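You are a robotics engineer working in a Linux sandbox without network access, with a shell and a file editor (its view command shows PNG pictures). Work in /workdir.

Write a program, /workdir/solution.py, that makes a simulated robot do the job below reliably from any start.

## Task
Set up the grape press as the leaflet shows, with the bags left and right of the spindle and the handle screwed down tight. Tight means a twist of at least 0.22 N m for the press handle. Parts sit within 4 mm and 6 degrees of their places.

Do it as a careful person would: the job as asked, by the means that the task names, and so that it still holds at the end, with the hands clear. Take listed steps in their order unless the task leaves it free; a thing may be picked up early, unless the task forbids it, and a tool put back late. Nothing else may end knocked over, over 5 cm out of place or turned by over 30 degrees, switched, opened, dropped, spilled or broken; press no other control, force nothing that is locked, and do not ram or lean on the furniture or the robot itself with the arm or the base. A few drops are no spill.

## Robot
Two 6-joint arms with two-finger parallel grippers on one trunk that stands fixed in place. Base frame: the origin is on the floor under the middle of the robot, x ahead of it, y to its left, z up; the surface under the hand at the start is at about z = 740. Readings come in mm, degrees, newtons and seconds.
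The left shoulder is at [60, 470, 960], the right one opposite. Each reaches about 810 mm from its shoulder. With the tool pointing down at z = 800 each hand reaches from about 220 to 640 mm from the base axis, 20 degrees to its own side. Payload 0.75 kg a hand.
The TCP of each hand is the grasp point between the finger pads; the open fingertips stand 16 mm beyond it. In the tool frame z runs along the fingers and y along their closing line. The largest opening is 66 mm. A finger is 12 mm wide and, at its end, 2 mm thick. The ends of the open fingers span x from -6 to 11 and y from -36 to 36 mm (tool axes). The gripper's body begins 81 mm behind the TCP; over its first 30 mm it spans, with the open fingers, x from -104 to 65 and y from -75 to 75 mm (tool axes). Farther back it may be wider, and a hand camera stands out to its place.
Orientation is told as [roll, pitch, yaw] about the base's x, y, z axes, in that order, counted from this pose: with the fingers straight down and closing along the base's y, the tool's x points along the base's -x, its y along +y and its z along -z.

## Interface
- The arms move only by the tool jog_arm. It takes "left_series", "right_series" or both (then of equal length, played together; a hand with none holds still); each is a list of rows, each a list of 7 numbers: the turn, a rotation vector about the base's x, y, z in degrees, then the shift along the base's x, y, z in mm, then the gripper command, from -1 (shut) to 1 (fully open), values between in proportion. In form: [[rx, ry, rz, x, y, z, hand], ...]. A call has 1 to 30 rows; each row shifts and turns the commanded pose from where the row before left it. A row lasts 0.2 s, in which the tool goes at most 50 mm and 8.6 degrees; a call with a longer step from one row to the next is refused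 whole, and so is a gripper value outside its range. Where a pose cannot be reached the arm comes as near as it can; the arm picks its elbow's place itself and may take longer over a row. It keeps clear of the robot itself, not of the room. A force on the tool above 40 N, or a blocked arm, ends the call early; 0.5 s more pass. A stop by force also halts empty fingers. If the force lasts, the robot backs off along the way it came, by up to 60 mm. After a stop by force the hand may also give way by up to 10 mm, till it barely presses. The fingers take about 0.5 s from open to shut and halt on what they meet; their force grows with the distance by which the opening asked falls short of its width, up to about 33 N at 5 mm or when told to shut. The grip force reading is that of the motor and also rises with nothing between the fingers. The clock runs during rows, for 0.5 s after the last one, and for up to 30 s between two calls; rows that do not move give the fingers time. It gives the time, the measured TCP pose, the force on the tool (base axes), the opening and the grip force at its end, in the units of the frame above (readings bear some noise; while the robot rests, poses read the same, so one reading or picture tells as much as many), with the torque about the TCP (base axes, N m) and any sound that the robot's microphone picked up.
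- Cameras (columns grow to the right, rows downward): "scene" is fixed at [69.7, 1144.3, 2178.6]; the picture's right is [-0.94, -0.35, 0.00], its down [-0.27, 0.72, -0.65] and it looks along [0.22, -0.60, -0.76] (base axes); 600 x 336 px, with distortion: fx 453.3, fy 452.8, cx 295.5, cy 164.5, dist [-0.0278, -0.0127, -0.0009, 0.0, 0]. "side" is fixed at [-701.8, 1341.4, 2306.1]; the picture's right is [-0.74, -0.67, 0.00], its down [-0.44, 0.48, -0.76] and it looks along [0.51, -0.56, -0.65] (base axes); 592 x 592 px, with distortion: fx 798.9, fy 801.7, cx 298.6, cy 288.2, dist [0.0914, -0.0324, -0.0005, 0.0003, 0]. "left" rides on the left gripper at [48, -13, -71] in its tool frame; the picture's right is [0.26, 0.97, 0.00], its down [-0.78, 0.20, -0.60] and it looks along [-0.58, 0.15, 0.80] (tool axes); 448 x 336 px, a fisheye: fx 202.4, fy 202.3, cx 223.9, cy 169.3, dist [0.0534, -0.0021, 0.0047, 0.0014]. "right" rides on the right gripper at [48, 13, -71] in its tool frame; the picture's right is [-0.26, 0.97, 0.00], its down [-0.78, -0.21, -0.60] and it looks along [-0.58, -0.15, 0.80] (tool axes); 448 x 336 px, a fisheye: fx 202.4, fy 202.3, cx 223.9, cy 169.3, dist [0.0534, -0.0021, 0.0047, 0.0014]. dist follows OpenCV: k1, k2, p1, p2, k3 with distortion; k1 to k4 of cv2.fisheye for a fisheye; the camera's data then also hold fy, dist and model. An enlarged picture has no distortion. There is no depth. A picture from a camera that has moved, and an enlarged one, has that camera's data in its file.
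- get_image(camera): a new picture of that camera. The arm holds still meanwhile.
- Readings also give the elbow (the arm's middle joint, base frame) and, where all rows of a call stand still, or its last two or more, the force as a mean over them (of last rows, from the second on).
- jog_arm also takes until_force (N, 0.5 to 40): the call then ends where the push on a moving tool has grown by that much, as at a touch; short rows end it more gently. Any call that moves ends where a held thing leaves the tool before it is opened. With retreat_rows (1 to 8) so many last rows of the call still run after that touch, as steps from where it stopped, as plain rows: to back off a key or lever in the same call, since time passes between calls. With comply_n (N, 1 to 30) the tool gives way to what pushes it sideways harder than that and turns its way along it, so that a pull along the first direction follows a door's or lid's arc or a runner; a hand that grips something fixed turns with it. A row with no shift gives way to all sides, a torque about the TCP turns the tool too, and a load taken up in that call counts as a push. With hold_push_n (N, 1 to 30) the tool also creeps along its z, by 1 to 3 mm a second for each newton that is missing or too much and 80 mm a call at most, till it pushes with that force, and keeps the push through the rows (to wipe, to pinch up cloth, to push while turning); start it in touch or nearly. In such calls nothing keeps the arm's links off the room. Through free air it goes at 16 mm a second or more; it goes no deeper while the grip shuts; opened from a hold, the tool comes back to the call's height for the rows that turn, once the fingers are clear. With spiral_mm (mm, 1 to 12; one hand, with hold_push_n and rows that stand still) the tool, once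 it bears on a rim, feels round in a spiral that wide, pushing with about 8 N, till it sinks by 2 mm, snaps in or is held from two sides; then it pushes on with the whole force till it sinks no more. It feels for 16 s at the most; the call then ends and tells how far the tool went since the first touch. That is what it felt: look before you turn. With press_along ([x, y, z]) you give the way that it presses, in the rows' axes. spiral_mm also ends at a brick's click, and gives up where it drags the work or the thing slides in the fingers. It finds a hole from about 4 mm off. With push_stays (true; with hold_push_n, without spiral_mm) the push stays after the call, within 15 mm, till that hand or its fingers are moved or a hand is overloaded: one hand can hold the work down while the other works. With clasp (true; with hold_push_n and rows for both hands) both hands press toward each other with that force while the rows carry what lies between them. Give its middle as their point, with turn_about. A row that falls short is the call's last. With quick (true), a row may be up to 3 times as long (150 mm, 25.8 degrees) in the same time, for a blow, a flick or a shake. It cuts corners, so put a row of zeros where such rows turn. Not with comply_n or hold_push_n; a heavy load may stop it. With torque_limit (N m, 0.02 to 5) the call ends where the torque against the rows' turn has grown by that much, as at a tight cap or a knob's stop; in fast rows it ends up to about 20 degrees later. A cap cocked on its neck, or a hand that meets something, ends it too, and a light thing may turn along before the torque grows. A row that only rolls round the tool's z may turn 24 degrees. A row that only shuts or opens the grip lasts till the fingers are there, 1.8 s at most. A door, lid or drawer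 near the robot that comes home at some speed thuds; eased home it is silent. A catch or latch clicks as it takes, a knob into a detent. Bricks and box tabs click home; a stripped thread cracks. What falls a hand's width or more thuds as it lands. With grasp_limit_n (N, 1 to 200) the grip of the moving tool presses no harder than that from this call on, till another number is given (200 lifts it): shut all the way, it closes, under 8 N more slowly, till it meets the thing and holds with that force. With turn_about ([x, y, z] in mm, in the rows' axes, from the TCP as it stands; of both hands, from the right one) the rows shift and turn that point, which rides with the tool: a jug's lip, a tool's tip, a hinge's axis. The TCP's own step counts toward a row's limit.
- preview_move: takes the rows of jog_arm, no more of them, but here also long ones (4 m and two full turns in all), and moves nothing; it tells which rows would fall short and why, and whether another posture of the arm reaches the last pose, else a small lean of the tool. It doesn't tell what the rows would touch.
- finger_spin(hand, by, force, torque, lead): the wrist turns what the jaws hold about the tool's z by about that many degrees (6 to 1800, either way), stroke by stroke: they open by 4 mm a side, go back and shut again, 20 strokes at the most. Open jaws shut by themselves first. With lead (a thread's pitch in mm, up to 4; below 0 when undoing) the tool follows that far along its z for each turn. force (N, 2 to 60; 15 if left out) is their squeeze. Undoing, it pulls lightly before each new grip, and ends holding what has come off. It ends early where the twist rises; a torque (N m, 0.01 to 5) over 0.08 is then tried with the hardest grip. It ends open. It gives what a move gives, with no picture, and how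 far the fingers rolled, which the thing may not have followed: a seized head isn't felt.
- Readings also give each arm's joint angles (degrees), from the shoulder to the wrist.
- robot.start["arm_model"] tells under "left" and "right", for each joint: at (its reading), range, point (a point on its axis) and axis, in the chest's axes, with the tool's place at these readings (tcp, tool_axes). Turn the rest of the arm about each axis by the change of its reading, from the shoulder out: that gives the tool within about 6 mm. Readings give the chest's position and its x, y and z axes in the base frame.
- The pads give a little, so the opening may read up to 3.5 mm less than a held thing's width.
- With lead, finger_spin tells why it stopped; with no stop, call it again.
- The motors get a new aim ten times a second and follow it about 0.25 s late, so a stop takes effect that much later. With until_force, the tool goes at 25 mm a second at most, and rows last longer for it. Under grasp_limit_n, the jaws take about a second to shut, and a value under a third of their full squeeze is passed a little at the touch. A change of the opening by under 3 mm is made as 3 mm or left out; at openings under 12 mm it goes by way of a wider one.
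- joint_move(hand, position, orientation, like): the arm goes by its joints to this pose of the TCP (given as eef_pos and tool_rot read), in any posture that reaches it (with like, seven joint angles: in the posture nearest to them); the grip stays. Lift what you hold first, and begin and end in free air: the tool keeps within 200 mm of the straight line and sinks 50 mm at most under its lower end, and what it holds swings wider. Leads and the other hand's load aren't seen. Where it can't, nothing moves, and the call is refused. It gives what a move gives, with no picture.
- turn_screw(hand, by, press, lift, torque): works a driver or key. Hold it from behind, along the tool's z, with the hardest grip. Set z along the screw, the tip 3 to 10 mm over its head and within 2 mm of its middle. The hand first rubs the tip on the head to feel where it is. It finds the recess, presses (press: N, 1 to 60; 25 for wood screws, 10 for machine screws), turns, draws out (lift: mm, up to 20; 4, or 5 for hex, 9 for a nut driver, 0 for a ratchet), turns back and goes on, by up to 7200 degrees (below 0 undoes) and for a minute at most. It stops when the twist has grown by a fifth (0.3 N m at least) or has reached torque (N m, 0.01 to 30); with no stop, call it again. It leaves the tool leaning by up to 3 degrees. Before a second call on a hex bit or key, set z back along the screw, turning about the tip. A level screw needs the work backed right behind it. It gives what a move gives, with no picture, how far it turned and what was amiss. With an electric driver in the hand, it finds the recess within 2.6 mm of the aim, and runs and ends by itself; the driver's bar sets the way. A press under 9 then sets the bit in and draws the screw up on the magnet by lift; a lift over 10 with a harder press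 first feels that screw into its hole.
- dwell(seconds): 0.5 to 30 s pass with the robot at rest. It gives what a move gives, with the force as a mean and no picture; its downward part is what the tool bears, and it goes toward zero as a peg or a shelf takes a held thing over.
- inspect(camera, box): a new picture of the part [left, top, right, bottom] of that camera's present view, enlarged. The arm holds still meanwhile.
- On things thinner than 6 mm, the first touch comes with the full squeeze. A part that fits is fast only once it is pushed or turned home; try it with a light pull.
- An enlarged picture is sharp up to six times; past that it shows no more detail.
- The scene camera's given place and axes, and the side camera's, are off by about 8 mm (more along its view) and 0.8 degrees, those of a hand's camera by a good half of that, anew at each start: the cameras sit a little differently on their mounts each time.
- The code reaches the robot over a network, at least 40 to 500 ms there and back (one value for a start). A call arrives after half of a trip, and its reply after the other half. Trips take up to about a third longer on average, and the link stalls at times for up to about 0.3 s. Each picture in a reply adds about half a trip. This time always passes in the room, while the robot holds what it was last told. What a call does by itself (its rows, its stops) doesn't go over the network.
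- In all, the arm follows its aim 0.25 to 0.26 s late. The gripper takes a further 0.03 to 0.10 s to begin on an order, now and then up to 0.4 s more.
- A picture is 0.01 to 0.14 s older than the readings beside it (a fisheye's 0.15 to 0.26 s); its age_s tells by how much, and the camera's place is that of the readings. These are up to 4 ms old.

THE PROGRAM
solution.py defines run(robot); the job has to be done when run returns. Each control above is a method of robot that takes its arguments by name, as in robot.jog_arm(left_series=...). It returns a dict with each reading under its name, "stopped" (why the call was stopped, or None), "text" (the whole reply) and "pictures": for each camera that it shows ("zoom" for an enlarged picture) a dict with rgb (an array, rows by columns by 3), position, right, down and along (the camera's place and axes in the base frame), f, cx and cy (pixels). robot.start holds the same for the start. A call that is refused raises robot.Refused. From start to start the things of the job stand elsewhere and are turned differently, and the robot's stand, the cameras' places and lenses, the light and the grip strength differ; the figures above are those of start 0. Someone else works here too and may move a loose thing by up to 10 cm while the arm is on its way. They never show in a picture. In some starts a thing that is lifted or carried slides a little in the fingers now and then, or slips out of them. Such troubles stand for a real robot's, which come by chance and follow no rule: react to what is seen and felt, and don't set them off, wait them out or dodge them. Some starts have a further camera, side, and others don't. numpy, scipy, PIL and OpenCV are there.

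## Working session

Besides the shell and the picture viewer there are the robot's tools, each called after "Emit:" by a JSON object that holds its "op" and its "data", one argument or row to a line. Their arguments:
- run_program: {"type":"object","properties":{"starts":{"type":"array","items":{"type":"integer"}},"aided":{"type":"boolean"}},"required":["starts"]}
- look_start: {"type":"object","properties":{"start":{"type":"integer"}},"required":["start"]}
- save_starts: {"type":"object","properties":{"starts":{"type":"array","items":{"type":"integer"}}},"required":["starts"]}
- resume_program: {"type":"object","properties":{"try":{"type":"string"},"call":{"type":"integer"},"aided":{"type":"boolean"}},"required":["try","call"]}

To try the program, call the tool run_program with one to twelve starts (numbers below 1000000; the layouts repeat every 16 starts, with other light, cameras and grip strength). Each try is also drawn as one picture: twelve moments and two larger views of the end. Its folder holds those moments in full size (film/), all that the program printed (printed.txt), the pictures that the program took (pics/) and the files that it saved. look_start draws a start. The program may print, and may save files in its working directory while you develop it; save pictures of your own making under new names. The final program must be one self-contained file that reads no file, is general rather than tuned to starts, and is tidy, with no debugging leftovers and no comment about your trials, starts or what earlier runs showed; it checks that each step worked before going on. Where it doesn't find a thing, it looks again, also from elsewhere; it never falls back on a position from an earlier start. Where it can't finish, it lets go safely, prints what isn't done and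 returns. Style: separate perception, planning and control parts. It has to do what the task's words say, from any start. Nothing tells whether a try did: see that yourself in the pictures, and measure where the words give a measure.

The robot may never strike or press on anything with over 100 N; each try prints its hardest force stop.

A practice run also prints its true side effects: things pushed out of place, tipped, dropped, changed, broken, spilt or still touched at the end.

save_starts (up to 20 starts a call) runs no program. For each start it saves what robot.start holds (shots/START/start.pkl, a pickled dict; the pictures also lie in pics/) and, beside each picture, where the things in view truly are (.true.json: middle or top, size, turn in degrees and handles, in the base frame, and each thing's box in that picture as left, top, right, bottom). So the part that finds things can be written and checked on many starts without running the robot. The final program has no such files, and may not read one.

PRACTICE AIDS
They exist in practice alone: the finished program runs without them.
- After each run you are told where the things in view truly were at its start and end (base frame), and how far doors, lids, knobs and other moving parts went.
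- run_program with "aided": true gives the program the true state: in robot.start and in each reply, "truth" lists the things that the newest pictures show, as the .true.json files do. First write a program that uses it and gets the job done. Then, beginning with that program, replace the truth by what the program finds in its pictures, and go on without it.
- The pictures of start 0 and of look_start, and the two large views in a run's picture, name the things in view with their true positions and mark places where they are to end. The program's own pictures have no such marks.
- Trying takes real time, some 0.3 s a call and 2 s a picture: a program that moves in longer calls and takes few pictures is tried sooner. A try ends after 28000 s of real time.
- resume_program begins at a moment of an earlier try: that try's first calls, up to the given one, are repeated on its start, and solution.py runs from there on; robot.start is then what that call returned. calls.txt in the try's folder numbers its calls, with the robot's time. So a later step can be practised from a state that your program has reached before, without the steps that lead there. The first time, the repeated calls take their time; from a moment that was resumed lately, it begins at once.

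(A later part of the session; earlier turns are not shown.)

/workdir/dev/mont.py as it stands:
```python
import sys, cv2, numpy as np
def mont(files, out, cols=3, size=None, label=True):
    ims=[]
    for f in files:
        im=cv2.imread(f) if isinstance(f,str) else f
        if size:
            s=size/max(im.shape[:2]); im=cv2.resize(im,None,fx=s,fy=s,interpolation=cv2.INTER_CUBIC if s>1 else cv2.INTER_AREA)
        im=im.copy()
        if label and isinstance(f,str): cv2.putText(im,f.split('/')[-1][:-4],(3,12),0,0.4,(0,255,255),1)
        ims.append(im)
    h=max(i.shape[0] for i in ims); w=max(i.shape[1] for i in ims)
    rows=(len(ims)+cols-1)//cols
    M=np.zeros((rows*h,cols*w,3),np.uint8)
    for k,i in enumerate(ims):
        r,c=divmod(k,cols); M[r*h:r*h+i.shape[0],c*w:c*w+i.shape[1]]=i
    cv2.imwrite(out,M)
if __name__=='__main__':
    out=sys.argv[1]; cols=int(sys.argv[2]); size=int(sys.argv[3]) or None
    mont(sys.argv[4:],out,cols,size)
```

View /workdir/view/a.png

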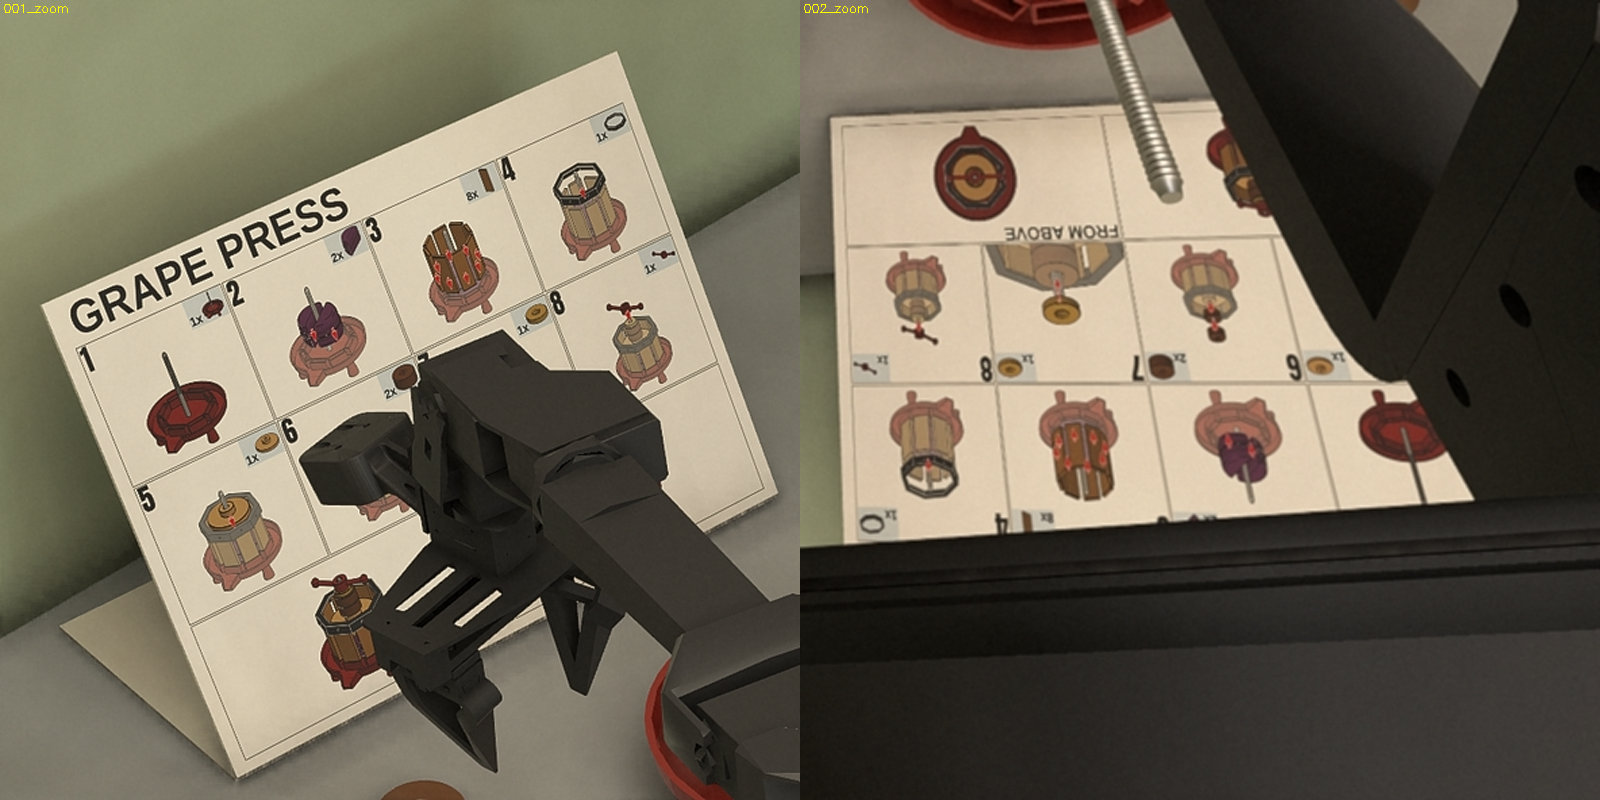

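View /workdir/view/b.png

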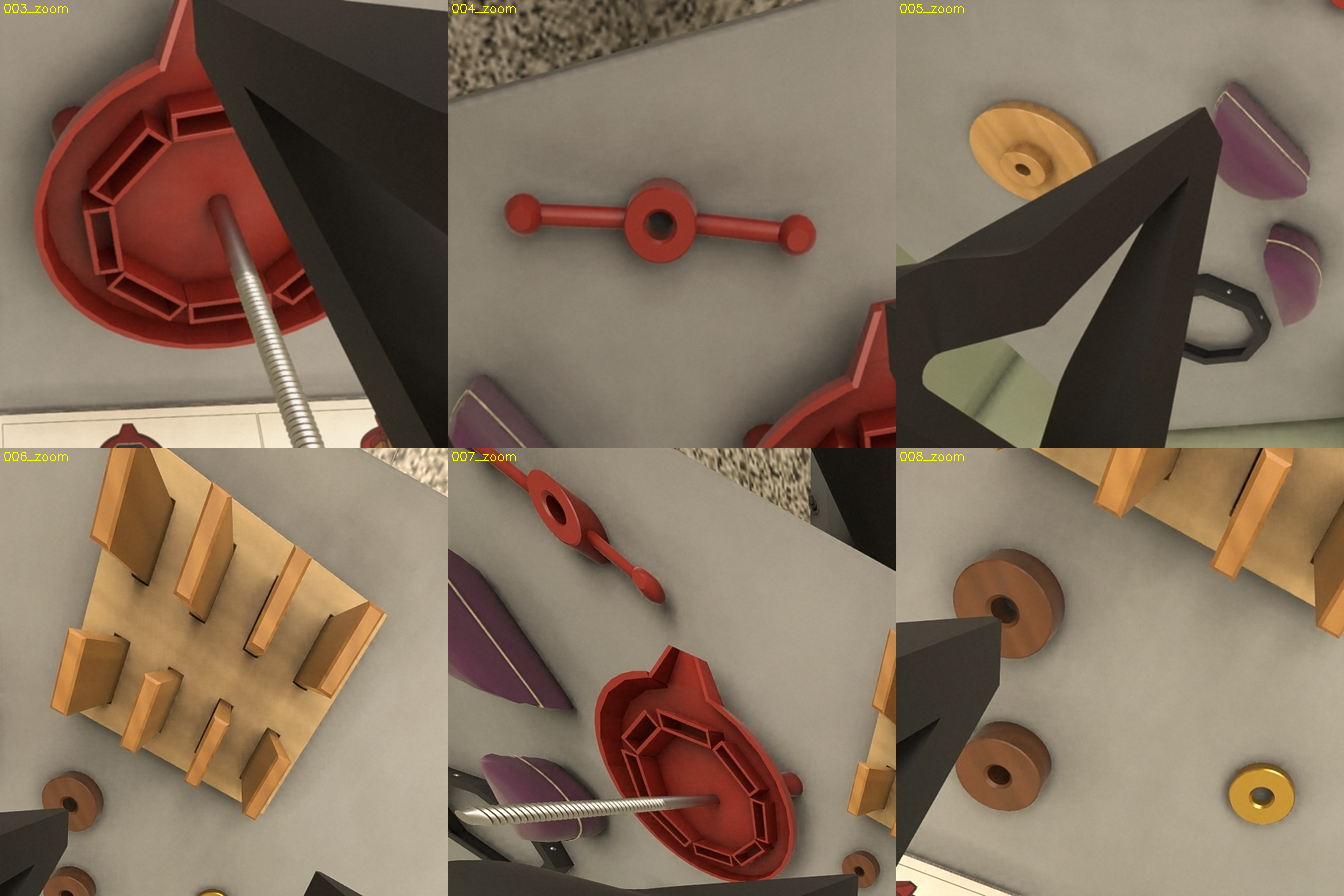

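```bash
cd /workdir; python3 - <<'EOF'
import sys; sys.path.insert(0,'dev')
from mont import mont
mont([f'shots/{s}/pics/000_scene.png' for s in range(16)],'view/a.png',4,480)
import pickle
for s in range(16):
    d=pickle.load(open(f'shots/{s}/start.pkl','rb'))
    p=d['pictures']
    print(s,d['left_eef_pos'],d['right_eef_pos'],p['scene']['position'],p['scene']['f'],p['scene']['rgb'].shape,p['side']['position'],p['left']['f'],p['left']['rgb'].shape,p['left'].get('model'),d['chest position'])
EOF
```

```text
0 [435.5, 349.2, 1031.0] [287.6, -23.0, 1037.8] [  69.7 1144.3 2178.6] 453.3 (336, 600, 3) [-701.8 1341.4 2306.1] 202.4 (336, 448, 3) fisheye [-0.1, 0.0, 960.2]
1 [309.7, 169.7, 1106.9] [339.1, -96.6, 1042.7] [ 699.3  729.7 1464.7] 373.0 (336, 600, 3) [ -53.3  947.9 1633.1] 202.4 (336, 448, 3) fisheye [0.2, -0.1, 960.0]
2 [293.5, 198.0, 1103.2] [285.2, -42.4, 1052.3] [ 689.5 -658.7 1715.5] 318.5 (336, 600, 3) [ 165.7  502.1 1714.9] 202.4 (336, 448, 3) fisheye [-0.1, 0.1, 960.0]
3 [388.7, 322.5, 1018.7] [341.6, -82.9, 1015.4] [ 865.6 -535.9 1689.4] 356.1 (336, 600, 3) [-213.3  902.8 2255.3] 202.4 (336, 448, 3) fisheye [-0.1, -0.2, 959.9]
4 [330.2, 256.7, 1104.6] [340.0, -92.2, 1021.1] [ 445.2 -824.8 1535.7] 326.2 (336, 600, 3) [ 503.8  811.8 1424.4] 202.4 (336, 448, 3) fisheye [0.2, 0.1, 960.0]
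5 [371.3, 322.1, 1019.2] [283.1, -53.3, 1044.4] [ 124.1 -725.6 1501.6] 343.9 (336, 600, 3) [ 189.9  989.5 1706.1] 202.4 (336, 448, 3) fisheye [-0.3, -0.0, 960.1]
6 [411.1, 285.6, 1033.8] [344.1, -74.3, 986.1] [-463.5 -811.7 2147.3] 453.3 (336, 600, 3) [ 787.  601. 1620.] 202.4 (336, 448, 3) fisheye [-0.0, 0.1, 959.9]
7 [328.6, 129.4, 1038.8] [273.1, -93.9, 1054.3] [ 129.7 -848.3 1570.5] 363.7 (336, 600, 3) [ 131.1  848.9 1746. ] 202.4 (336, 448, 3) fisheye [-0.1, -0.1, 959.9]
8 [308.4, 173.5, 1117.5] [316.1, -157.1, 1073.4] [-165.   701.9 1895.9] 453.3 (336, 600, 3) [ 855.7  630.2 2023.8] 202.4 (336, 448, 3) fisheye [-0.0, -0.1, 959.9]
9 [328.3, 129.0, 987.3] [311.4, -167.0, 1072.6] [ 598.7  404.6 1724.6] 331.5 (336, 600, 3) [-313.  -995.  2315.4] 202.4 (336, 448, 3) fisheye [-0.0, -0.2, 959.9]
10 [333.2, 253.2, 1101.0] [286.8, -34.0, 1069.0] [ 189.8  783.  1417.1] 423.0 (336, 600, 3) [ 764.3  533.2 1655.4] 202.4 (336, 448, 3) fisheye [-0.3, 0.2, 960.0]
11 [330.1, 256.3, 1102.2] [287.7, -20.0, 1043.8] [ 144.2  743.5 1431.7] 453.3 (336, 600, 3) [-313.6 1751.3 2012.9] 202.4 (336, 448, 3) fisheye [-0.0, -0.3, 960.0]
12 [380.3, 171.4, 987.1] [307.2, -174.4, 1073.8] [-271.9  508.6 1879.6] 453.3 (336, 600, 3) [ 395.1 -964.  1609.5] 202.4 (336, 448, 3) fisheye [-0.1, 0.0, 960.0]
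13 [297.7, 191.4, 1101.0] [345.9, -67.3, 1029.9] [ 119.7  649.9 1452.8] 348.8 (336, 600, 3) [-281.8 1605.3 2151.5] 202.4 (336, 448, 3) fisheye [-0.3, 0.1, 960.0]
14 [349.4, 414.1, 1060.6] [352.3, -4.1, 985.3] [   6.   795.3 1917.4] 453.3 (336, 600, 3) [-454.6 1707.2 2079.8] 202.4 (336, 448, 3) fisheye [0.1, -0.0, 960.1]
15 [310.4, 732.4, 1051.5] [332.3, -118.2, 1012.7] [ 211.1  881.3 1678. ] 453.3 (336, 600, 3) [   5.5 -390.9 1831.5] 202.4 (336, 448, 3) fisheye [-0.0, 0.1, 960.1]
```

View /workdir/view/a.png

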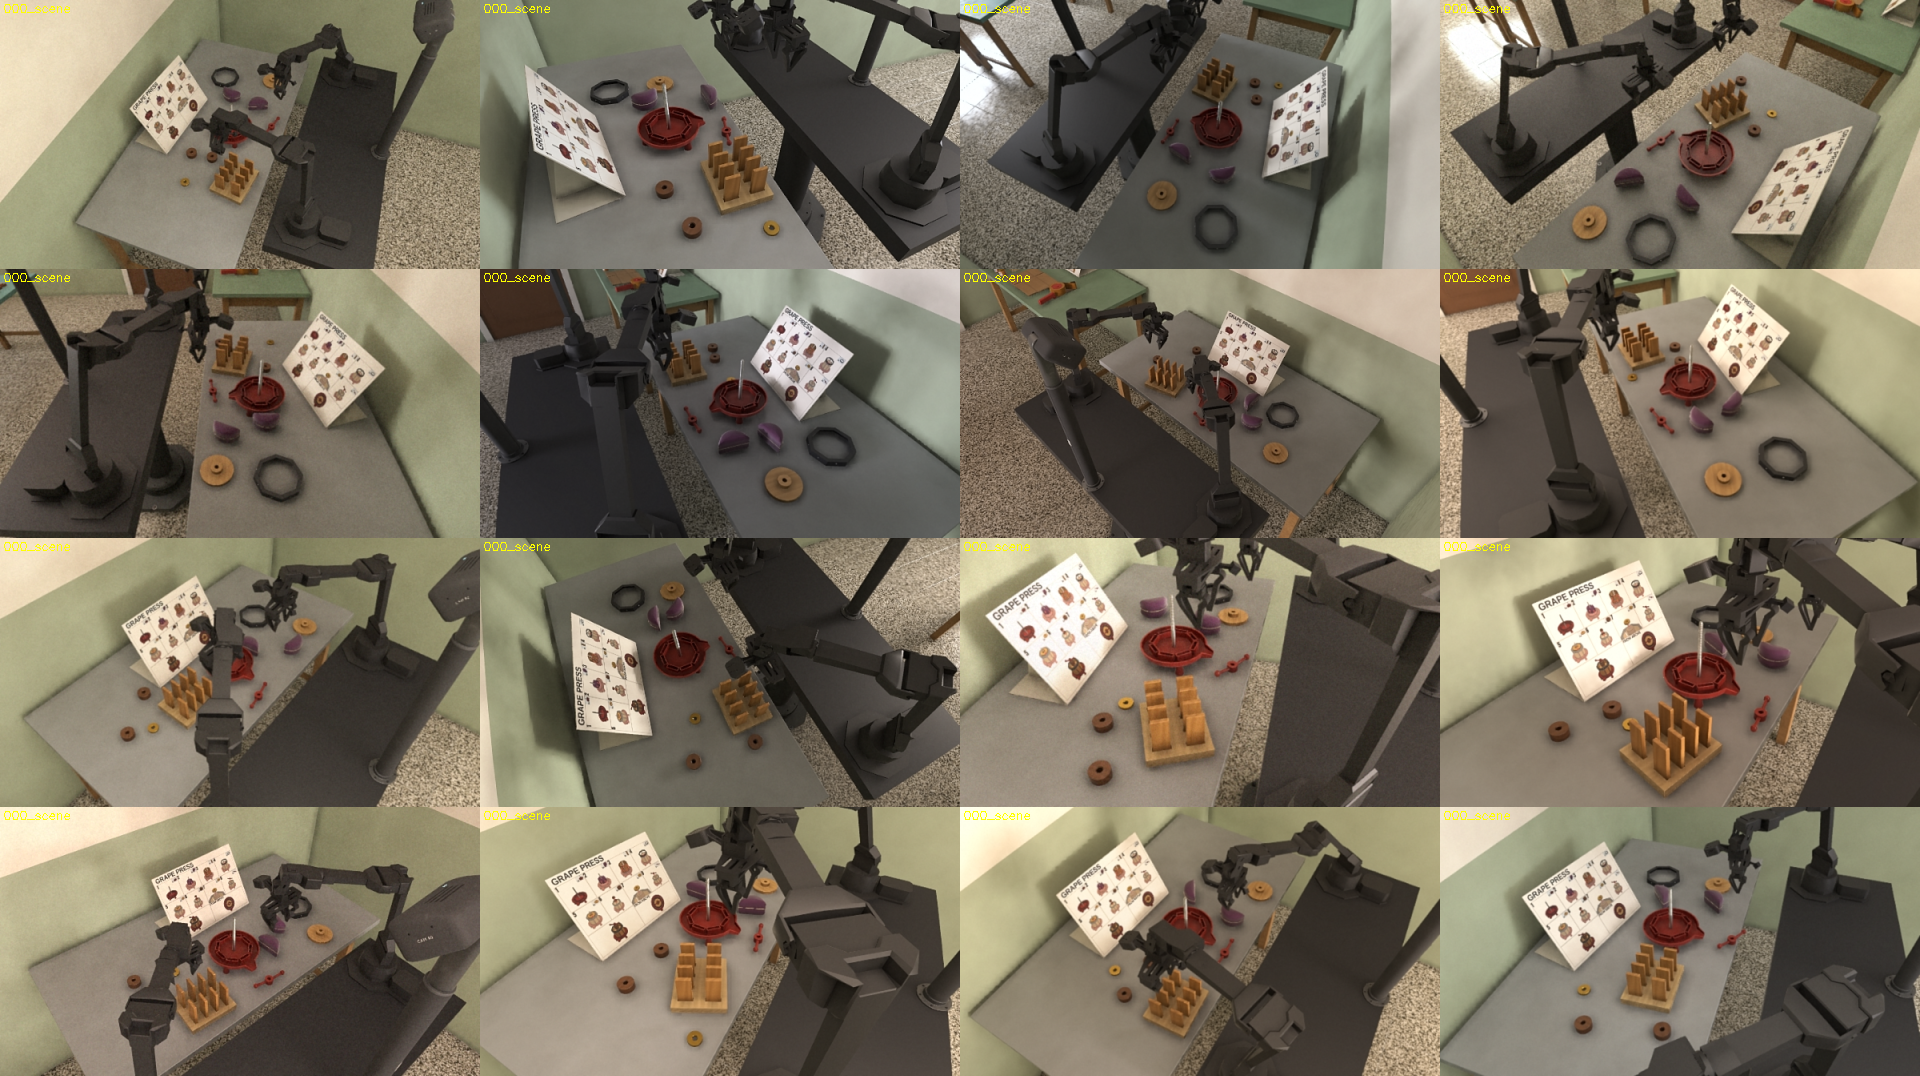

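```bash
cd /workdir; cat > dev/kin.py <<'EOF'
import numpy as np
from scipy.spatial.transform import Rotation as Rot
R0=np.diag([-1.,1.,-1.])
def rv(v): return Rot.from_rotvec(np.asarray(v,float),degrees=True).as_matrix()
def torv(R): return Rot.from_matrix(R).as_rotvec(degrees=True)
def Rx(a): return rv([a,0,0])
def Ry(a): return rv([0,a,0])
def Rz(a): return rv([0,0,a])
def rpy2R(e): return Rot.from_euler('xyz',e,degrees=True).as_matrix()@R0
def R2rpy(R): return Rot.from_matrix(R@R0.T).as_euler('xyz',degrees=True)
SG={'left':-1,'right':1}
SH={'left':np.array([60,470,960.]),'right':np.array([60,-470,960.])}
L1=np.hypot(300,59.55); A1=np.degrees(np.arctan2(59.55,300)); L2=300.; L3=199.7
LO=np.array([-175,-104,2,-175,-105,-175.]); HI=np.array([175,70,178,175,126,175.])
TOOL=np.array([[0,0,1],[0,1,0],[-1,0,0.]])@np.diag([-1,1,-1.])@np.diag([-1,1,-1.])
def q6(j): return np.array([j[0],j[1],j[3],j[4],j[5],j[6]],float)
def q7(q): return [float(x) for x in (q[0],q[1],0,q[2],q[3],q[4],q[5])]
def fk(h,q,full=False):
    s=SG[h]
    Ra=Rz(s*q[0]); Rb=Ra@Ry(q[1])
    el=SH[h]+Rb@np.array([59.55,0,300])
    Rc=Rb@Ry(q[2]-90)
    wr=el+Rc@np.array([L2,0,0])
    Rd=Rc@Rx(s*q[3]); Re=Rd@Ry(q[4]); Rf=Re@Rx(s*q[5])
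    R=Rf@TOOL
    p=wr+L3*R[:,2]
    if full: return p,R,el,wr,[(SH[h],np.array([0,0,s*1.])),(SH[h],Ra[:,1]),(el,Ra[:,1]),(wr,s*Rc[:,0]),(wr,Rd[:,1]),(wr,s*Re[:,0])]
    return p,R
def ik(h,p,R,flip=False):
    s=SG[h]
    w=np.asarray(p)-L3*R[:,2]-SH[h]
    q1=np.degrees(np.arctan2(w[1],w[0]))
    r=np.hypot(w[0],w[1]); d=np.linalg.norm(w)
    c=(d*d-L1*L1-L2*L2)/(2*L1*L2)
    if abs(c)>1: return None
    e=np.degrees(np.arccos(c))
    a=np.degrees(np.arctan2(r,w[2]))-np.degrees(np.arctan2(L2*np.sin(np.radians(e)),L1+L2*c))
    q2=a-A1; q3=e+A1
    M=(Rz(q1)@Ry(q2+q3-90)).T@R@TOOL.T
    import warnings
    with warnings.catch_warnings():
        warnings.simplefilter('ignore')
        a,b,c=Rot.from_matrix(M).as_euler('XYX',degrees=True)
    if flip: a,b,c=(a+360)%360-180,-b,(c+360)%360-180
    return np.array([s*q1,q2,q3,s*a,b,s*c])
def toolR(heading,tilt,roll=0):
    """tool leaning outward by tilt toward heading; roll about tool z"""
    return Rz(heading)@Ry(-tilt)@R0@Rz(roll)
if __name__=='__main__':
    import pickle
    for s in range(16):
        d=pickle.load(open(f'/workdir/shots/{s}/start.pkl','rb'))
        for h in SG:
            q=q6(d['arm_model'][h]['at']); p,R=fk(h,q)
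            Rr=rpy2R(d[h+'_tool_rot'])
            c=d['pictures'][h]; Rc=np.array([c['right'],c['down'],c['along']]).T
            print(s,h,np.round(p-d[h+'_eef_pos'],1),np.round(torv(R@Rr.T),2),np.round(ik(h,p,R)-q,2),np.round(R.T@(c['position']-p),1),np.round(torv(R.T@Rc),2))
EOF
python3 dev/kin.py
```

```text
0 left [-0.1  0.   0. ] [ 0.03  0.07 -0.07] [-0.  0. -0. -0.  0. -0.] [ 48.  -12.1 -69.9] [-31.16 -24.03  72.42]
0 right [-0.2 -0.   0.2] [ 0.05 -0.01  0.07] [-0.  0. -0.  0.  0. -0.] [ 47.8  11.9 -71.1] [-25.67 -33.45 100.88]
1 left [-0.   0.1  0.1] [ 0.03 -0.   -0.02] [ 0. -0.  0.  0. -0.  0.] [ 48.2 -13.1 -69.2] [-31.22 -24.01  72.36]
1 right [-0.2  0.1  0.1] [0.03 0.08 0.03] [-0.  0. -0.  0.  0. -0.] [ 48.9  13.4 -71.1] [-25.73 -33.41 100.81]
2 left [-0.2  0.   0.2] [ 0.03 -0.   -0.06] [ 0.  0. -0.  0.  0.  0.] [ 47.7 -13.3 -69.7] [-31.17 -23.97  72.31]
2 right [-0.2 -0.1 -0. ] [-0.01  0.01  0.07] [ 0. -0.  0.  0. -0.  0.] [ 48.8  13.8 -71.3] [-25.72 -33.39 100.78]
3 left [-0.1 -0.   0.1] [ 0.02  0.07 -0.05] [-0. -0.  0. -0. -0. -0.] [ 48.5 -13.  -70. ] [-31.09 -23.98  72.42]
3 right [ 0.  -0.   0.2] [0.05 0.08 0.05] [ 0. -0. -0.  0.  0.  0.] [ 47.2  13.4 -71.2] [-25.59 -33.44 100.87]
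4 left [-0.1  0.1 -0.1] [ 0.05  0.09 -0.05] [0. 0. 0. 0. 0. 0.] [ 48.3 -12.4 -69.9] [-31.22 -23.99  72.35]
4 right [-0.3 -0.  -0.1] [-0.05  0.02  0.06] [ 0. -0.  0.  0. -0.  0.] [ 47.5  12.1 -71.1] [-25.74 -33.39 100.81]
5 left [-0.1 -0.2 -0. ] [-0.    0.09 -0.07] [ 0.  0.  0.  0. -0.  0.] [ 47.8 -13.4 -70.1] [-31.23 -23.9   72.42]
5 right [-0.1  0.   0. ] [0.01 0.01 0.09] [-0. -0.  0. -0.  0.  0.] [ 48.3  13.6 -71.3] [-25.72 -33.32 100.86]
6 left [-0.3 -0.1  0.1] [ 0.01  0.04 -0.07] [ 0. -0.  0. -0.  0.  0.] [ 48.4 -13.  -70.1] [-31.17 -23.93  72.44]
6 right [-0.3 -0.2  0.1] [0.02 0.09 0.02] [ 0.  0. -0.  0.  0.  0.] [ 47.4  13.5 -71.3] [-25.67 -33.36 100.87]
7 left [-0.1 -0.2  0.2] [ 0.03  0.01 -0.02] [ 0.  0.  0.  0. -0.  0.] [ 48.7 -12.8 -69.7] [-31.12 -24.02  72.36]
7 right [-0.1  0.   0. ] [-0.02  0.03  0.09] [ 0.  0.  0. -0.  0.  0.] [ 46.9  13.  -71.6] [-25.63 -33.43 100.82]
8 left [-0.2 -0.  -0.1] [-0.02  0.09 -0.1 ] [ 0.  0. -0. -0.  0.  0.] [ 48.6 -12.4 -69.7] [-31.22 -23.94  72.5 ]
8 right [0.  0.1 0.2] [0.01 0.09 0.07] [ 0. -0.  0.  0. -0. -0.] [ 47.3  11.8 -71.2] [-25.68 -33.34 100.94]
9 left [-0.1 -0.  -0.1] [ 0.    0.01 -0.03] [ 0. -0.  0. -0. -0.  0.] [ 47.8 -13.3 -69.7] [-31.18 -23.98  72.38]
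9 right [0.  0.2 0.2] [-0.02  0.07  0.06] [-0.  0. -0.  0.  0.  0.] [ 48.6  13.9 -71.4] [-25.68 -33.38 100.84]
10 left [-0.   0.1  0. ] [ 0.    0.09 -0.08] [ 0.  0.  0. -0. -0. -0.] [ 47.8 -13.1 -70.2] [-31.25 -23.99  72.37]
10 right [-0.2 -0.1  0.1] [-0.04  0.05  0.09] [ 0.  0. -0.  0.  0.  0.] [ 48.4  13.5 -71.2] [-25.75 -33.39 100.83]
11 left [-0.2 -0.2  0.1] [ 0.03  0.08 -0.04] [-0.  0.  0. -0.  0.  0.] [ 48.5 -12.4 -69.5] [-31.11 -24.06  72.41]
11 right [-0.2  0.  -0. ] [0.   0.   0.02] [ 0.  0. -0.  0. -0. -0.] [ 46.9  12.1 -71.5] [-25.65 -33.47 100.85]
12 left [ 0.1 -0.1  0.2] [0.01 0.09 0.01] [-0.  0. -0.  0.  0.  0.] [ 47.3 -13.3 -69.5] [-31.09 -24.01  72.37]
12 right [-0.   0.1 -0.1] [-0.04  0.07  0.02] [ 0. -0. -0.  0.  0.  0.] [ 49.2  13.3 -71.3] [-25.62 -33.45 100.82]
13 left [-0.  -0.  -0.1] [-0.03 -0.   -0.1 ] [ 0. -0.  0.  0. -0. -0.] [ 47.5 -13.2 -69.6] [-31.2  -24.    72.42]
13 right [0.1 0.  0.2] [-0.02  0.06  0.06] [-0.  0. -0. -0.  0. -0.] [ 49.   13.5 -71.3] [-25.7  -33.43 100.85]
14 left [0.1 0.  0.1] [0.01 0.04 0.  ] [ 0. -0.  0. -0. -0.  0.] [ 48.7 -12.7 -69.6] [-31.2 -23.9  72.3]
14 right [-0.   0.1  0. ] [-0.03  0.05  0.06] [ 0. -0. -0. -0.  0. -0.] [ 46.7  12.7 -71.3] [-25.74 -33.32 100.73]
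15 left [-0.1 -0.  -0. ] [-0.01  0.04 -0.06] [ 0.  0. -0. -0.  0. -0.] [ 48.8 -13.4 -69.5] [-31.24 -24.01  72.3 ]
15 right [ 0.1  0.  -0.1] [-0.01  0.09  0.05] [ 0.  0. -0. -0.  0. -0.] [ 48.   13.6 -71.2] [-25.75 -33.41 100.76]
```

```bash
cd /workdir; cat > dev/cam.py <<'EOF'
import numpy as np, cv2, json
class Cam:
    def __init__(s,d):
        s.d=d; s.p=np.array(d['position'],float)
        R=np.array([d['right'],d['down'],d['along']],float).T
        U,_,V=np.linalg.svd(R); s.R=U@V
        s.f=d['f']; s.fy=d.get('fy',d['f']); s.cx=d['cx']; s.cy=d['cy']
        s.model=d.get('model'); s.dist=np.array(d.get('dist',[0]*5),float)
        s.rgb=d.get('rgb')
    def pix(s,c):
        c=np.atleast_2d(c)
        if s.model=='fisheye':
            r=np.hypot(c[:,0],c[:,1])+1e-12; t=np.arctan2(r,c[:,2]); k=s.dist
            td=t*(1+k[0]*t**2+k[1]*t**4+k[2]*t**6+k[3]*t**8)
            x,y=c[:,0]/r*td,c[:,1]/r*td
        else:
            x,y=c[:,0]/c[:,2],c[:,1]/c[:,2]
            if s.model:
                k1,k2,p1,p2,k3=s.dist; r2=x*x+y*y; g=1+k1*r2+k2*r2**2+k3*r2**3
                x,y=x*g+2*p1*x*y+p2*(r2+2*x*x),y*g+p1*(r2+2*y*y)+2*p2*x*y
        return np.c_[x*s.f+s.cx,y*s.fy+s.cy]
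    def proj(s,P): return s.pix((np.atleast_2d(P)-s.p)@s.R)
    def cray(s,uv):
        uv=np.atleast_2d(uv).astype(float); x=(uv[:,0]-s.cx)/s.f; y=(uv[:,1]-s.cy)/s.fy
        if s.model=='fisheye':
            td=np.hypot(x,y)+1e-12; t=td.copy(); k=s.dist
            for _ in range(12): t=t-(t*(1+k[0]*t**2+k[1]*t**4+k[2]*t**6+k[3]*t**8)-td)/(1+3*k[0]*t**2+5*k[1]*t**4+7*k[2]*t**6+9*k[3]*t**8)
            return np.c_[x/td*np.sin(t),y/td*np.sin(t),np.cos(t)]
        if s.model:
            xy=cv2.undistortPoints(np.c_[x,y][:,None],np.eye(3),s.dist)[:,0]; x,y=xy.T
        v=np.c_[x,y,np.ones_like(x)]; return v/np.linalg.norm(v,axis=1)[:,None]
    def ray(s,uv): return s.cray(uv)@s.R.T
    def onz(s,uv,z):
        d=s.ray(uv); return s.p+d*((z-s.p[2])/d[:,2])[:,None]
def load(path):
    path=path.replace('.png','').replace('.json','')
    d=json.load(open(path+'.json')); d['rgb']=cv2.imread(path+'.png')[:,:,::-1].copy(); return Cam(d)
def tri(ps,ds):
    A=sum(np.eye(3)-np.outer(d,d) for d in ds); b=sum((np.eye(3)-np.outer(d,d))@p for p,d in zip(ps,ds))
    return np.linalg.solve(A,b)
EOF
python3 - <<'EOF'
import sys; sys.path.insert(0,'dev')
from cam import *
P='runs/002_start0/pics/'
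a=load(P+'003_zoom'); b=load(P+'007_zoom'); c=load(P+'002_zoom')
print('foot',tri([a.p,b.p],[a.ray([218,203])[0],b.ray([712-448,800-448])[0]]))
print('tip',tri([c.p,b.p],[c.ray([(1170-800)*448/800,198*448/800])[0],b.ray([460-448,815-448])[0]]))
import pickle
for s in range(16):
    d=pickle.load(open(f'shots/{s}/start.pkl','rb'))
    out=[]
    for n in ('scene','side'):
        c=Cam(d['pictures'][n]); im=c.rgb.astype(float)
        m=((im[...,0]>2.0*im[...,1])&(im[...,0]>1.8*im[...,2])&(im[...,0]>50)).astype(np.uint8)
        ys,xs=np.nonzero(m); Q=c.onz(np.c_[xs,ys],780); k=(Q[:,0]>250)&(Q[:,0]<700)&(abs(Q[:,1])<300)
        Q=Q[k]; cen=np.median(Q,0)
        for _ in range(5): cen=Q[np.linalg.norm(Q-cen,axis=1)<110].mean(0)
        out.append((np.round(cen[:2]),len(Q)))
    print(s,out)
EOF
```

```text
foot [496.81593511  60.7943036  769.8139492 ]
tip [490.81045339  51.38093003 950.04562367]
0 [(array([471.,  85.]), 309), (array([450.,  -1.]), 646)]
1 [(array([569., -34.]), 2648), (array([552., -45.]), 7169)]
2 [(array([509., -22.]), 874), (array([528.,   6.]), 2826)]
3 [(array([574.,  30.]), 375), (array([558., -52.]), 3932)]
4 [(array([552., -29.]), 1744), (array([548., -39.]), 7537)]
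5 [(array([537., -44.]), 973), (array([565.,  10.]), 2286)]
6 [(array([610., -14.]), 479), (array([563.,  -8.]), 6913)]
7 [(array([535., -89.]), 2253), (array([ 569., -102.]), 8472)]
8 [(array([ 461., -133.]), 897), (array([510., -97.]), 5951)]
9 [(array([ 488., -158.]), 1857), (array([ 491., -172.]), 2814)]
10 [(array([499., -44.]), 3539), (array([520., -51.]), 6714)]
11 [(array([547., -21.]), 4433), (array([558.,  -0.]), 2455)]
12 [(array([ 487., -105.]), 2572), (array([ 511., -152.]), 4801)]
13 [(array([517., -56.]), 2813), (array([513., -60.]), 2838)]
14 [(array([490.,  11.]), 1550), (array([485.,  48.]), 2139)]
15 [(array([ 555., -103.]), 2651), (array([ 584., -127.]), 3373)]
```

```bash
cd /workdir; cat > dev/ctl.py <<'EOF'
import numpy as np, pickle
from kin import *
from cam import Cam
class Rig:
    def __init__(s,robot):
        s.robot=robot; s.r=robot.start; s.log=[]; s.n=0
        s.cmd={h:s.pose(h) for h in SG}; s.grip={h:1.0 for h in SG}
    def pose(s,h): return np.array(s.r[h+'_eef_pos']),rpy2R(s.r[h+'_tool_rot'])
    def q(s,h): return q6(s.r[h+'_joint angles'])
    def call(s,name,**k):
        r=getattr(s.robot,name)(**k); s.n+=1
        if 'left_eef_pos' in r: s.r=r
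        s.log.append(dict(n=s.n,name=name,args=k,reply=r,state={a:b for a,b in s.r.items() if a!='pictures'},cmd={h:(p.copy(),R.copy()) for h,(p,R) in s.cmd.items()}))
        return r
    def rows(s,h,poses,grip):
        out=[]; p0,R0_=s.cmd[h]
        for p,R in poses:
            w=torv(R@R0_.T); d=p-p0
            n=int(max(1,np.ceil(np.linalg.norm(w)/8.0),np.ceil(np.linalg.norm(d)/45)))
            out+=[[*map(float,w/n),*map(float,d/n),grip]]*n; p0,R0_=p,R
        s.cmd[h]=(p0,R0_); return out
    def run(s,h,rows,**k):
        for i in range(0,len(rows),30):
            r=s.call('jog_arm',**{h+'_series':rows[i:i+30]},**k)
            if r['stopped']: print('STOP',r['stopped']); break
        return r
    def line(s,h,p,R=None,grip=None,step=45,hold=0,**k):
        if grip is not None: s.grip[h]=grip
        p0,Ra=s.cmd[h]; R=Ra if R is None else R; p=np.array(p,float)
        w=torv(R@Ra.T); n=int(max(1,np.ceil(np.linalg.norm(p-p0)/step),np.ceil(np.linalg.norm(w)/8)))
        rows=s.rows(h,[(p0+(p-p0)*t,rv(w*t)@Ra) for t in np.arange(1,n+1)/n],s.grip[h])+[[0,0,0,0,0,0,s.grip[h]]]*hold
        return s.run(h,rows,**k)
    def joint(s,h,q,hold=0):
        q0=ik(h,*s.cmd[h]); q0=s.q(h) if q0 is None else q0
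        n=int(np.ceil(np.abs(q-q0).max()/4))+1
        rows=s.rows(h,[fk(h,q0+(q-q0)*t) for t in np.arange(1,n+1)/n],s.grip[h])+[[0,0,0,0,0,0,s.grip[h]]]*hold
        return s.run(h,rows)
    def go(s,h,p,R,hold=2):
        q=ik(h,p,R)
        if q is None or (q<LO).any() or (q>HI).any(): print('unreachable',h,p,q); return None
        r=s.joint(h,q,hold); pm,Rm=s.pose(h)
        print(h,'q',np.round(q,1),'dq',np.round(s.q(h)-q,2),'dp',np.round(pm-p,1),'dR',np.round(torv(Rm@R.T),1),'F',r[h+'_force'],'t',r['time_s'])
        return r
    def image(s,c): return Cam(s.call('get_image',camera=c)['pictures'][c])
    def zoom(s,c,box): return Cam(s.call('inspect',camera=c,box=[int(b) for b in box])['pictures']['zoom'])
    def camnow(s,h):
        c0=Cam(s.robot.start['pictures'][h]) if h in s.robot.start.get('pictures',{}) else None
        d=dict(c0.d)
        if h in SG:
            p0,R0_=np.array(s.robot.start[h+'_eef_pos']),rpy2R(s.robot.start[h+'_tool_rot']); p,R=s.pose(h)
            Rc=R@R0_.T@c0.R; d.update(position=p+R@R0_.T@(c0.p-p0),right=Rc[:,0],down=Rc[:,1],along=Rc[:,2])
        return Cam(d)
    def zoomat(s,c,P,rad):
        cam=s.camnow(c); uv=cam.proj(P)[0]; r=cam.f*np.arctan(rad/np.linalg.norm(np.array(P)-cam.p))
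        H,W=cam.rgb.shape[:2]
        return s.zoom(c,[max(0,uv[0]-r),max(0,uv[1]-r),min(W,uv[0]+r),min(H,uv[1]+r)])
    def save(s): pickle.dump(s.log,open('log.pkl','wb'))
EOF
cat > solution.py <<'EOF'
import sys, os
sys.path.insert(0, '/workdir/dev')
from ctl import *
def run(robot):
    print(os.getcwd())
    g = Rig(robot)
    B = np.array([497., 55, 780])
    try:
        r = g.go('right', np.array([330, -330, 1050.]), toolR(30, 0))
        print(r['text'], r.keys(), r['pictures'].keys())
        g.go('left', np.array([300, 560, 1050.]), toolR(20, 0))
        g.zoom('side', [125, 150, 285, 310])
        g.zoom('side', [130, 170, 215, 255])
        g.zoom('side', [190, 155, 275, 240])
        g.zoom('side', [155, 220, 245, 305])
        g.zoom('side', [200, 205, 285, 290])
        g.zoomat('side', B + [0, 0, 60], 140)
        g.zoomat('scene', B + [0, 0, 60], 150)
        for h, hd in (('left', -43), ('right', 50)):
            for dh, dist, z, tilt, roll in [(0, 230, 1040, 0, 0), (0, 150, 1020, 0, 0), (0, 90, 1010, 10, 0), (25, 180, 1000, 10, 0), (-25, 180, 1000, 10, 0), (0, 200, 920, 25, 0), (0, 130, 1030, 10, 40),(0, 130, 1030, 10, -40)]:
                a = np.radians(hd + dh)
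                p = np.array([B[0] - dist * np.cos(a), B[1] - dist * np.sin(a), z])
                if g.go(h, p, toolR(hd + dh, tilt, roll)) is None: continue
                g.image(h)
                g.zoomat(h, B, 125)
            g.go(h, np.array([300, -SG[h] * 480, 1050.]), toolR(0, 0))
    finally:
        g.save()
EOF
```

```text
(no output)
```

Emit:
{"op": "run_program", "data": {
  "starts": [0],
  "aided": true
}}

```text
start 0: the program ran to its end; ended at 90 s after 56 calls; force stops 0; side effects: none; picture: runs/003_start0/film.png
truly, at the start (base frame, mm): oak stave middle [365.0, 394.0, 803.0], turned -98.0 degrees; oak stave middle [359.0, 350.0, 803.0], turned -98.0 degrees; oak stave middle [353.0, 307.0, 803.0], turned -98.0 degrees; oak stave middle [346.0, 263.0, 803.0], turned -98.0 degrees; oak stave middle [444.0, 383.0, 803.0], turned -98.0 degrees; oak stave middle [438.0, 339.0, 803.0], turned -98.0 degrees; oak stave middle [432.0, 295.0, 803.0], turned -98.0 degrees; oak stave middle [426.0, 252.0, 803.0], turned -98.0 degrees; iron hoop middle [693.0, -330.0, 751.0], turned 89.0 degrees; grape bag middle [441.0, -168.0, 775.0], turned -67.0 degrees; grape bag middle [603.0, -175.0, 775.0], turned 83.0 degrees; pressing board middle [421.0, -392.0, 755.0], turned -180.0 degrees; spacer block middle [649.0, 244.0, 752.0], turned 40.0 degrees; spacer block middle [545.0, 233.0, 752.0], turned -142.0 degrees; thrust washer middle [612.0, 401.0, 744.0], turned -2.0 degrees; press handle middle [329.0, -53.0, 753.0], turned -107.0 degrees
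truly, at the end (base frame, mm): oak stave middle [365.0, 394.0, 803.0], turned -98.0 degrees; oak stave middle [359.0, 350.0, 803.0], turned -98.0 degrees; oak stave middle [353.0, 307.0, 803.0], turned -98.0 degrees; oak stave middle [346.0, 263.0, 803.0], turned -98.0 degrees; oak stave middle [444.0, 383.0, 803.0], turned -98.0 degrees; oak stave middle [438.0, 339.0, 803.0], turned -98.0 degrees; oak stave middle [432.0, 295.0, 803.0], turned -98.0 degrees; oak stave middle [426.0, 252.0, 803.0], turned -98.0 degrees; iron hoop middle [693.0, -330.0, 751.0], turned 89.0 degrees; grape bag middle [441.0, -168.0, 775.0], turned -67.0 degrees; grape bag middle [603.0, -175.0, 775.0], turned 83.0 degrees; pressing board middle [421.0, -392.0, 755.0], turned -180.0 degrees; spacer block middle [649.0, 244.0, 752.0], turned 40.0 degrees; spacer block middle [545.0, 233.0, 752.0], turned -142.0 degrees; thrust washer middle [612.0, 401.0, 744.0], turned -2.0 degrees; press handle middle [329.0, -53.0, 753.0], turned -107.0 degrees
 0. ] F [-6.3, 5.4, -3.9] t 15.7
left q [43.7 18.7 72.3  0.  89.   0.7] dq [-0.29 -0.43  0.81  0.3  -0.09 -0.39] dp [-1.3  3.3 -0.9] dR [-0.1  0.4  0. ] F [-8.8, 8.0, -5.1] t 18.9
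left q [43.7 24.4 66.  -0.1 79.6  0.7] dq [-0.36  0.24 -0.03  0.22  0.59 -0.37] dp [ 0.1  2.5 -2.1] dR [ 0.4  0.7 -0. ] F [-8.3, 8.6, -3.5] t 21.7
left q [56.3 12.4 86.  -6.4 73.9 39.6] dq [-0.17  0.73  0.11 -0.37 -0.06  0.07] dp [ 2.   0.8 -6.4] dR [0.7 0.1 0.2] F [7.1, -10.0, 2.6] t 25.8
left q [ 31.2  11.9  86.6   6.2  73.5 -38.2] dq [-0.4   1.08 -0.33  0.77  0.69 -0.55] dp [ 0.4  0.2 -6.3] dR [ 0.1  1.4 -0. ] F [9.8, -5.4, 2.5] t 32.0
left q [ 44.    0.7 121.1  -0.8  33.2   1.5] dq [-0.49  0.56 -0.29  0.66  0.62 -1.13] dp [ 1.3  1.7 -2.7] dR [ 0.5  0.6 -0.2] F [7.3, -6.3, -0.5] t 36.3
left q [ 43.7  15.6  75.6  -0.1  78.8 -39.3] dq [-0.42 -0.    0.21  0.93  0.59 -0.83] dp [-1.7  1.6 -0.8] dR [-0.2  1.  -0.3] F [-6.5, 5.7, -3.3] t 40.9
left q [43.7 15.6 75.6 -0.1 78.8 40.7] dq [-0.12  0.1  -0.09 -0.27  0.29 -0.03] dp [ 1.4  1.9 -0.6] dR [ 0.5 -0.1  0.1] F [-1.2, 2.2, 0.6] t 47.1
left q [ -2.4 -22.5 114.4  -0.   88.   -2.4] dq [ 0.29  0.37 -1.03  0.3   0.47  0.09] dp [ 2.8 -2.2  3.8] dR [-0.3 -0.3 -0.2] F [5.6, -0.9, 0.7] t 51.7
right q [50.3 18.9 68.2  0.  92.9  0.3] dq [-0.34 -0.69  0.28  1.3   0.61 -0.44] dp [-4.  -2.3  4.1] dR [0.7 1.1 0.1] F [-6.5, -7.8, -3.8] t 54.9
right q [ 50.3  41.1  34.9  -0.  104.    0.3] dq [-0.39  0.12 -0.6   1.3   0.68 -0.19] dp [-1.2 -0.3  1.5] dR [ 0.6  1.  -0. ] F [-12.2, -13.5, -6.1] t 58.8
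unreachable right [ 439.14911513  -13.94399988 1010.        ] None
right q [ 39.8  28.7  60.9   5.8  82.3 -35.6] dq [-0.39  2.28 -1.96  1.    2.34 -0.11] dp [ -0.3   0.6 -10.3] dR [-0.8  2.7 -0. ] F [13.3, 11.1, 2.3] t 62.8
right q [60.8 29.  60.5 -5.9 82.5 36.2] dq [-0.43  0.54  0.64  0.98 -0.08 -0.78] dp [-0.7 -1.6 -9.2] dR [-0.6  1.4  0.4] F [6.5, 12.0, 2.3] t 68.6
right q [ 50.4  14.1 102.7  -0.3  38.2   0.6] dq [-0.59  0.37 -0.1   2.07  1.23 -2.06] dp [-1.8 -2.7 -4.3] dR [-0.4  1.7  0.3] F [6.9, 8.7, -1.0] t 73.2
right q [50.3 35.9 42.8 -0.1 91.3 40.3] dq [-0.3  -0.41  0.47  0.65 -0.07 -0.39] dp [ 0.1 -1.7  1.9] dR [0.5 0.3 0.1] F [-10.7, -13.5, -6.8] t 78.4
right q [ 50.3  35.9  42.8  -0.1  91.3 -39.7] dq [-0.4   1.69 -3.53  1.15  3.03 -0.09] dp [-0.2  0.4  2.4] dR [-0.1  1.6 -0. ] F [4.6, 5.8, 3.8] t 84.6
right q [ -2.4 -22.5 114.4   0.   88.   -2.4] dq [-1.01  0.27 -1.73  1.2   1.87 -1.21] dp [0.2 0.  7.9] dR [1.2 0.3 0.2] F [6.9, 0.2, 3.3] t 90.4
```

```bash
cd /workdir; R=runs/003_start0; ls $R $R/pics | head -30; head -32 $R/printed.txt | cut -c1-600; P=$R/pics; python3 dev/mont.py view/a.png 3 0 $(ls $P/*zoom.png | head -6)
```

```text
runs/003_start0:
calls.txt
film
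film.png
log.pkl
pics
printed.txt
solution.py

runs/003_start0/pics:
000_left.json
000_left.png
000_right.json
000_right.png
000_scene.json
000_scene.png
000_side.json
000_side.png
004_zoom.json
004_zoom.png
005_zoom.json
005_zoom.png
006_zoom.json
006_zoom.png
007_zoom.json
007_zoom.png
008_zoom.json
008_zoom.png
009_zoom.json
009_zoom.png
/workdir/runs/003_start0
right q [ 27.4 -10.4 103.5  -0.   86.9  -2.6] dq [-0.71  0.87 -1.35  1.2   1.08 -0.81] dp [2.2 1.8 2.7] dR [ 0.8  1.  -0. ] F [7.6, 4.4, 2.6] t 4.7
time_s: 4.7
left_eef_pos: [435.7, 349.6, 1031.1]
left_tool_rot: [0.4, 0.9, 0.0]
left_force: [-1.0, 1.0, -0.6]
left_mean force: [-1.2, 0.7, -0.91]
left_moment: [-0.08, -0.08, -0.01]
left_grip_width: 65.9
left_finger_force: 0.1
left_joint angles: [17.8, 7.5, 0.0, 86.0, -0.1, 87.4, 17.8]
left_elbow: [154.1, 440.1, 1249.8]
right_eef_pos: [332.2, -328.2, 1052.7]
right_tool_rot: [1.2, 0.5, 30.0]
right_force: [7.6, 4.4, 2.6]
right_mean force: [7.1, 4.23, 3.44]
right_moment: [-0.18, 0.17, -0.02]
right_grip_width: 65.9
right_finger_force: 0.1
right_joint angles: [26.7, -9.5, 0.0, 102.1, 1.2, 88.0, -3.4]
right_elbow: [68.1, -465.9, 1266.1]
right joints allow a turn about the tool's z of: [170.0, -170.0]
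chest position: [-0.1, 0.0, 960.2]
chest axes: [[1.0, 0.0, 0.0], [0.0, 1.0, 0.0], [0.0, 0.0, 1.0]] dict_keys(['stopped', 'text', 'time_s', 'left_eef_pos', 'left_tool_rot', 'left_force', 'left_mean force', 'left_moment', 'left_grip_width', 'left_finger_force', 'left_joint angles', 'left_elbow', 'right_eef_pos', 'right_tool_rot', 'right_force', 'right_mean force', 'right_moment', 'right_grip_width', 'right_finger_force', 'right_joint angles', 'right_elbow', "right joints allow a turn about the tool's z of", 'chest position', 'chest axes', 'truth', 'pictures']) dict_keys([])
left q [-20.6 -19.4 111.9   0.   87.5  -0.6] dq [ 0.36 -0.12 -0.68  0.3   0.49  0.06] dp [ 1.5 -1.8  4.3] dR [-0.1 -0.4 -0.2] F [7.8, 3.1, 2.8] t 8.0
left q [43.8  2.6 90.7  0.  86.7  0.8] dq [-0.34 -0.01  0.31  0.3   0.3  -0.34] dp [-0.8  2.4 -1.4] dR [0.1 0.6 0. ] F [-6.3, 5.4, -3.9] t 15.7
left q [43.7 18.7 72.3  0.  89.   0.7] dq [-0.29 -0.43  0.81  0.3  -0.09 -0.39] dp [-1.3  3.3 -0.9] dR [-0.1  0.4  0. ] F [-8.8, 8.0, -5.1] t 18.9
left q [43.7 24.4 66.  -0.1 79.6  0.7] dq [-0.36  0.24 -0.03  0.22  0.59 -0.37] dp [ 0.1  2.5 -2.1] dR [ 0.4  0.7 -0. ] F [-8.3, 8.6, -3.5] t 21.7
left q [56.3 12.4 86.  -6.4 73.9 39.6] dq [-0.17  0.73  0.11 -0.37 -0.06  0.07] dp [ 2.   0.8 -6.4] dR [0.7 0.1 0.2] F [7.1, -10.0, 2.6] t 25.8
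left q [ 31.2  11.9  86.6   6.2  73.5 -38.2] dq [-0.4   1.08 -0.33  0.77  0.69 -0.55] dp [ 0.4  0.2 -6.3] dR [ 0.1  1.4 -0. ] F [9.8, -5.4, 2.5] t 32.0
left q [ 44.    0.7 121.1  -0.8  33.2   1.5] dq [-0.49  0.56 -0.29  0.66  0.62 -1.13] dp [ 1.3  1.7 -2.7] dR [ 0.5  0.6 -0.2] F [7.3, -6.3, -0.5] t 36.3
left q [ 43.7  15.6  75.6  -0.1  78.8 -39.3] dq [-0.42 -0.    0.21  0.93  0.59 -0.83] dp [-1.7  1.6 -0.8] dR [-0.2  1.  -0.3] F [-6.5, 5.7, -3.3] t 40.9
```

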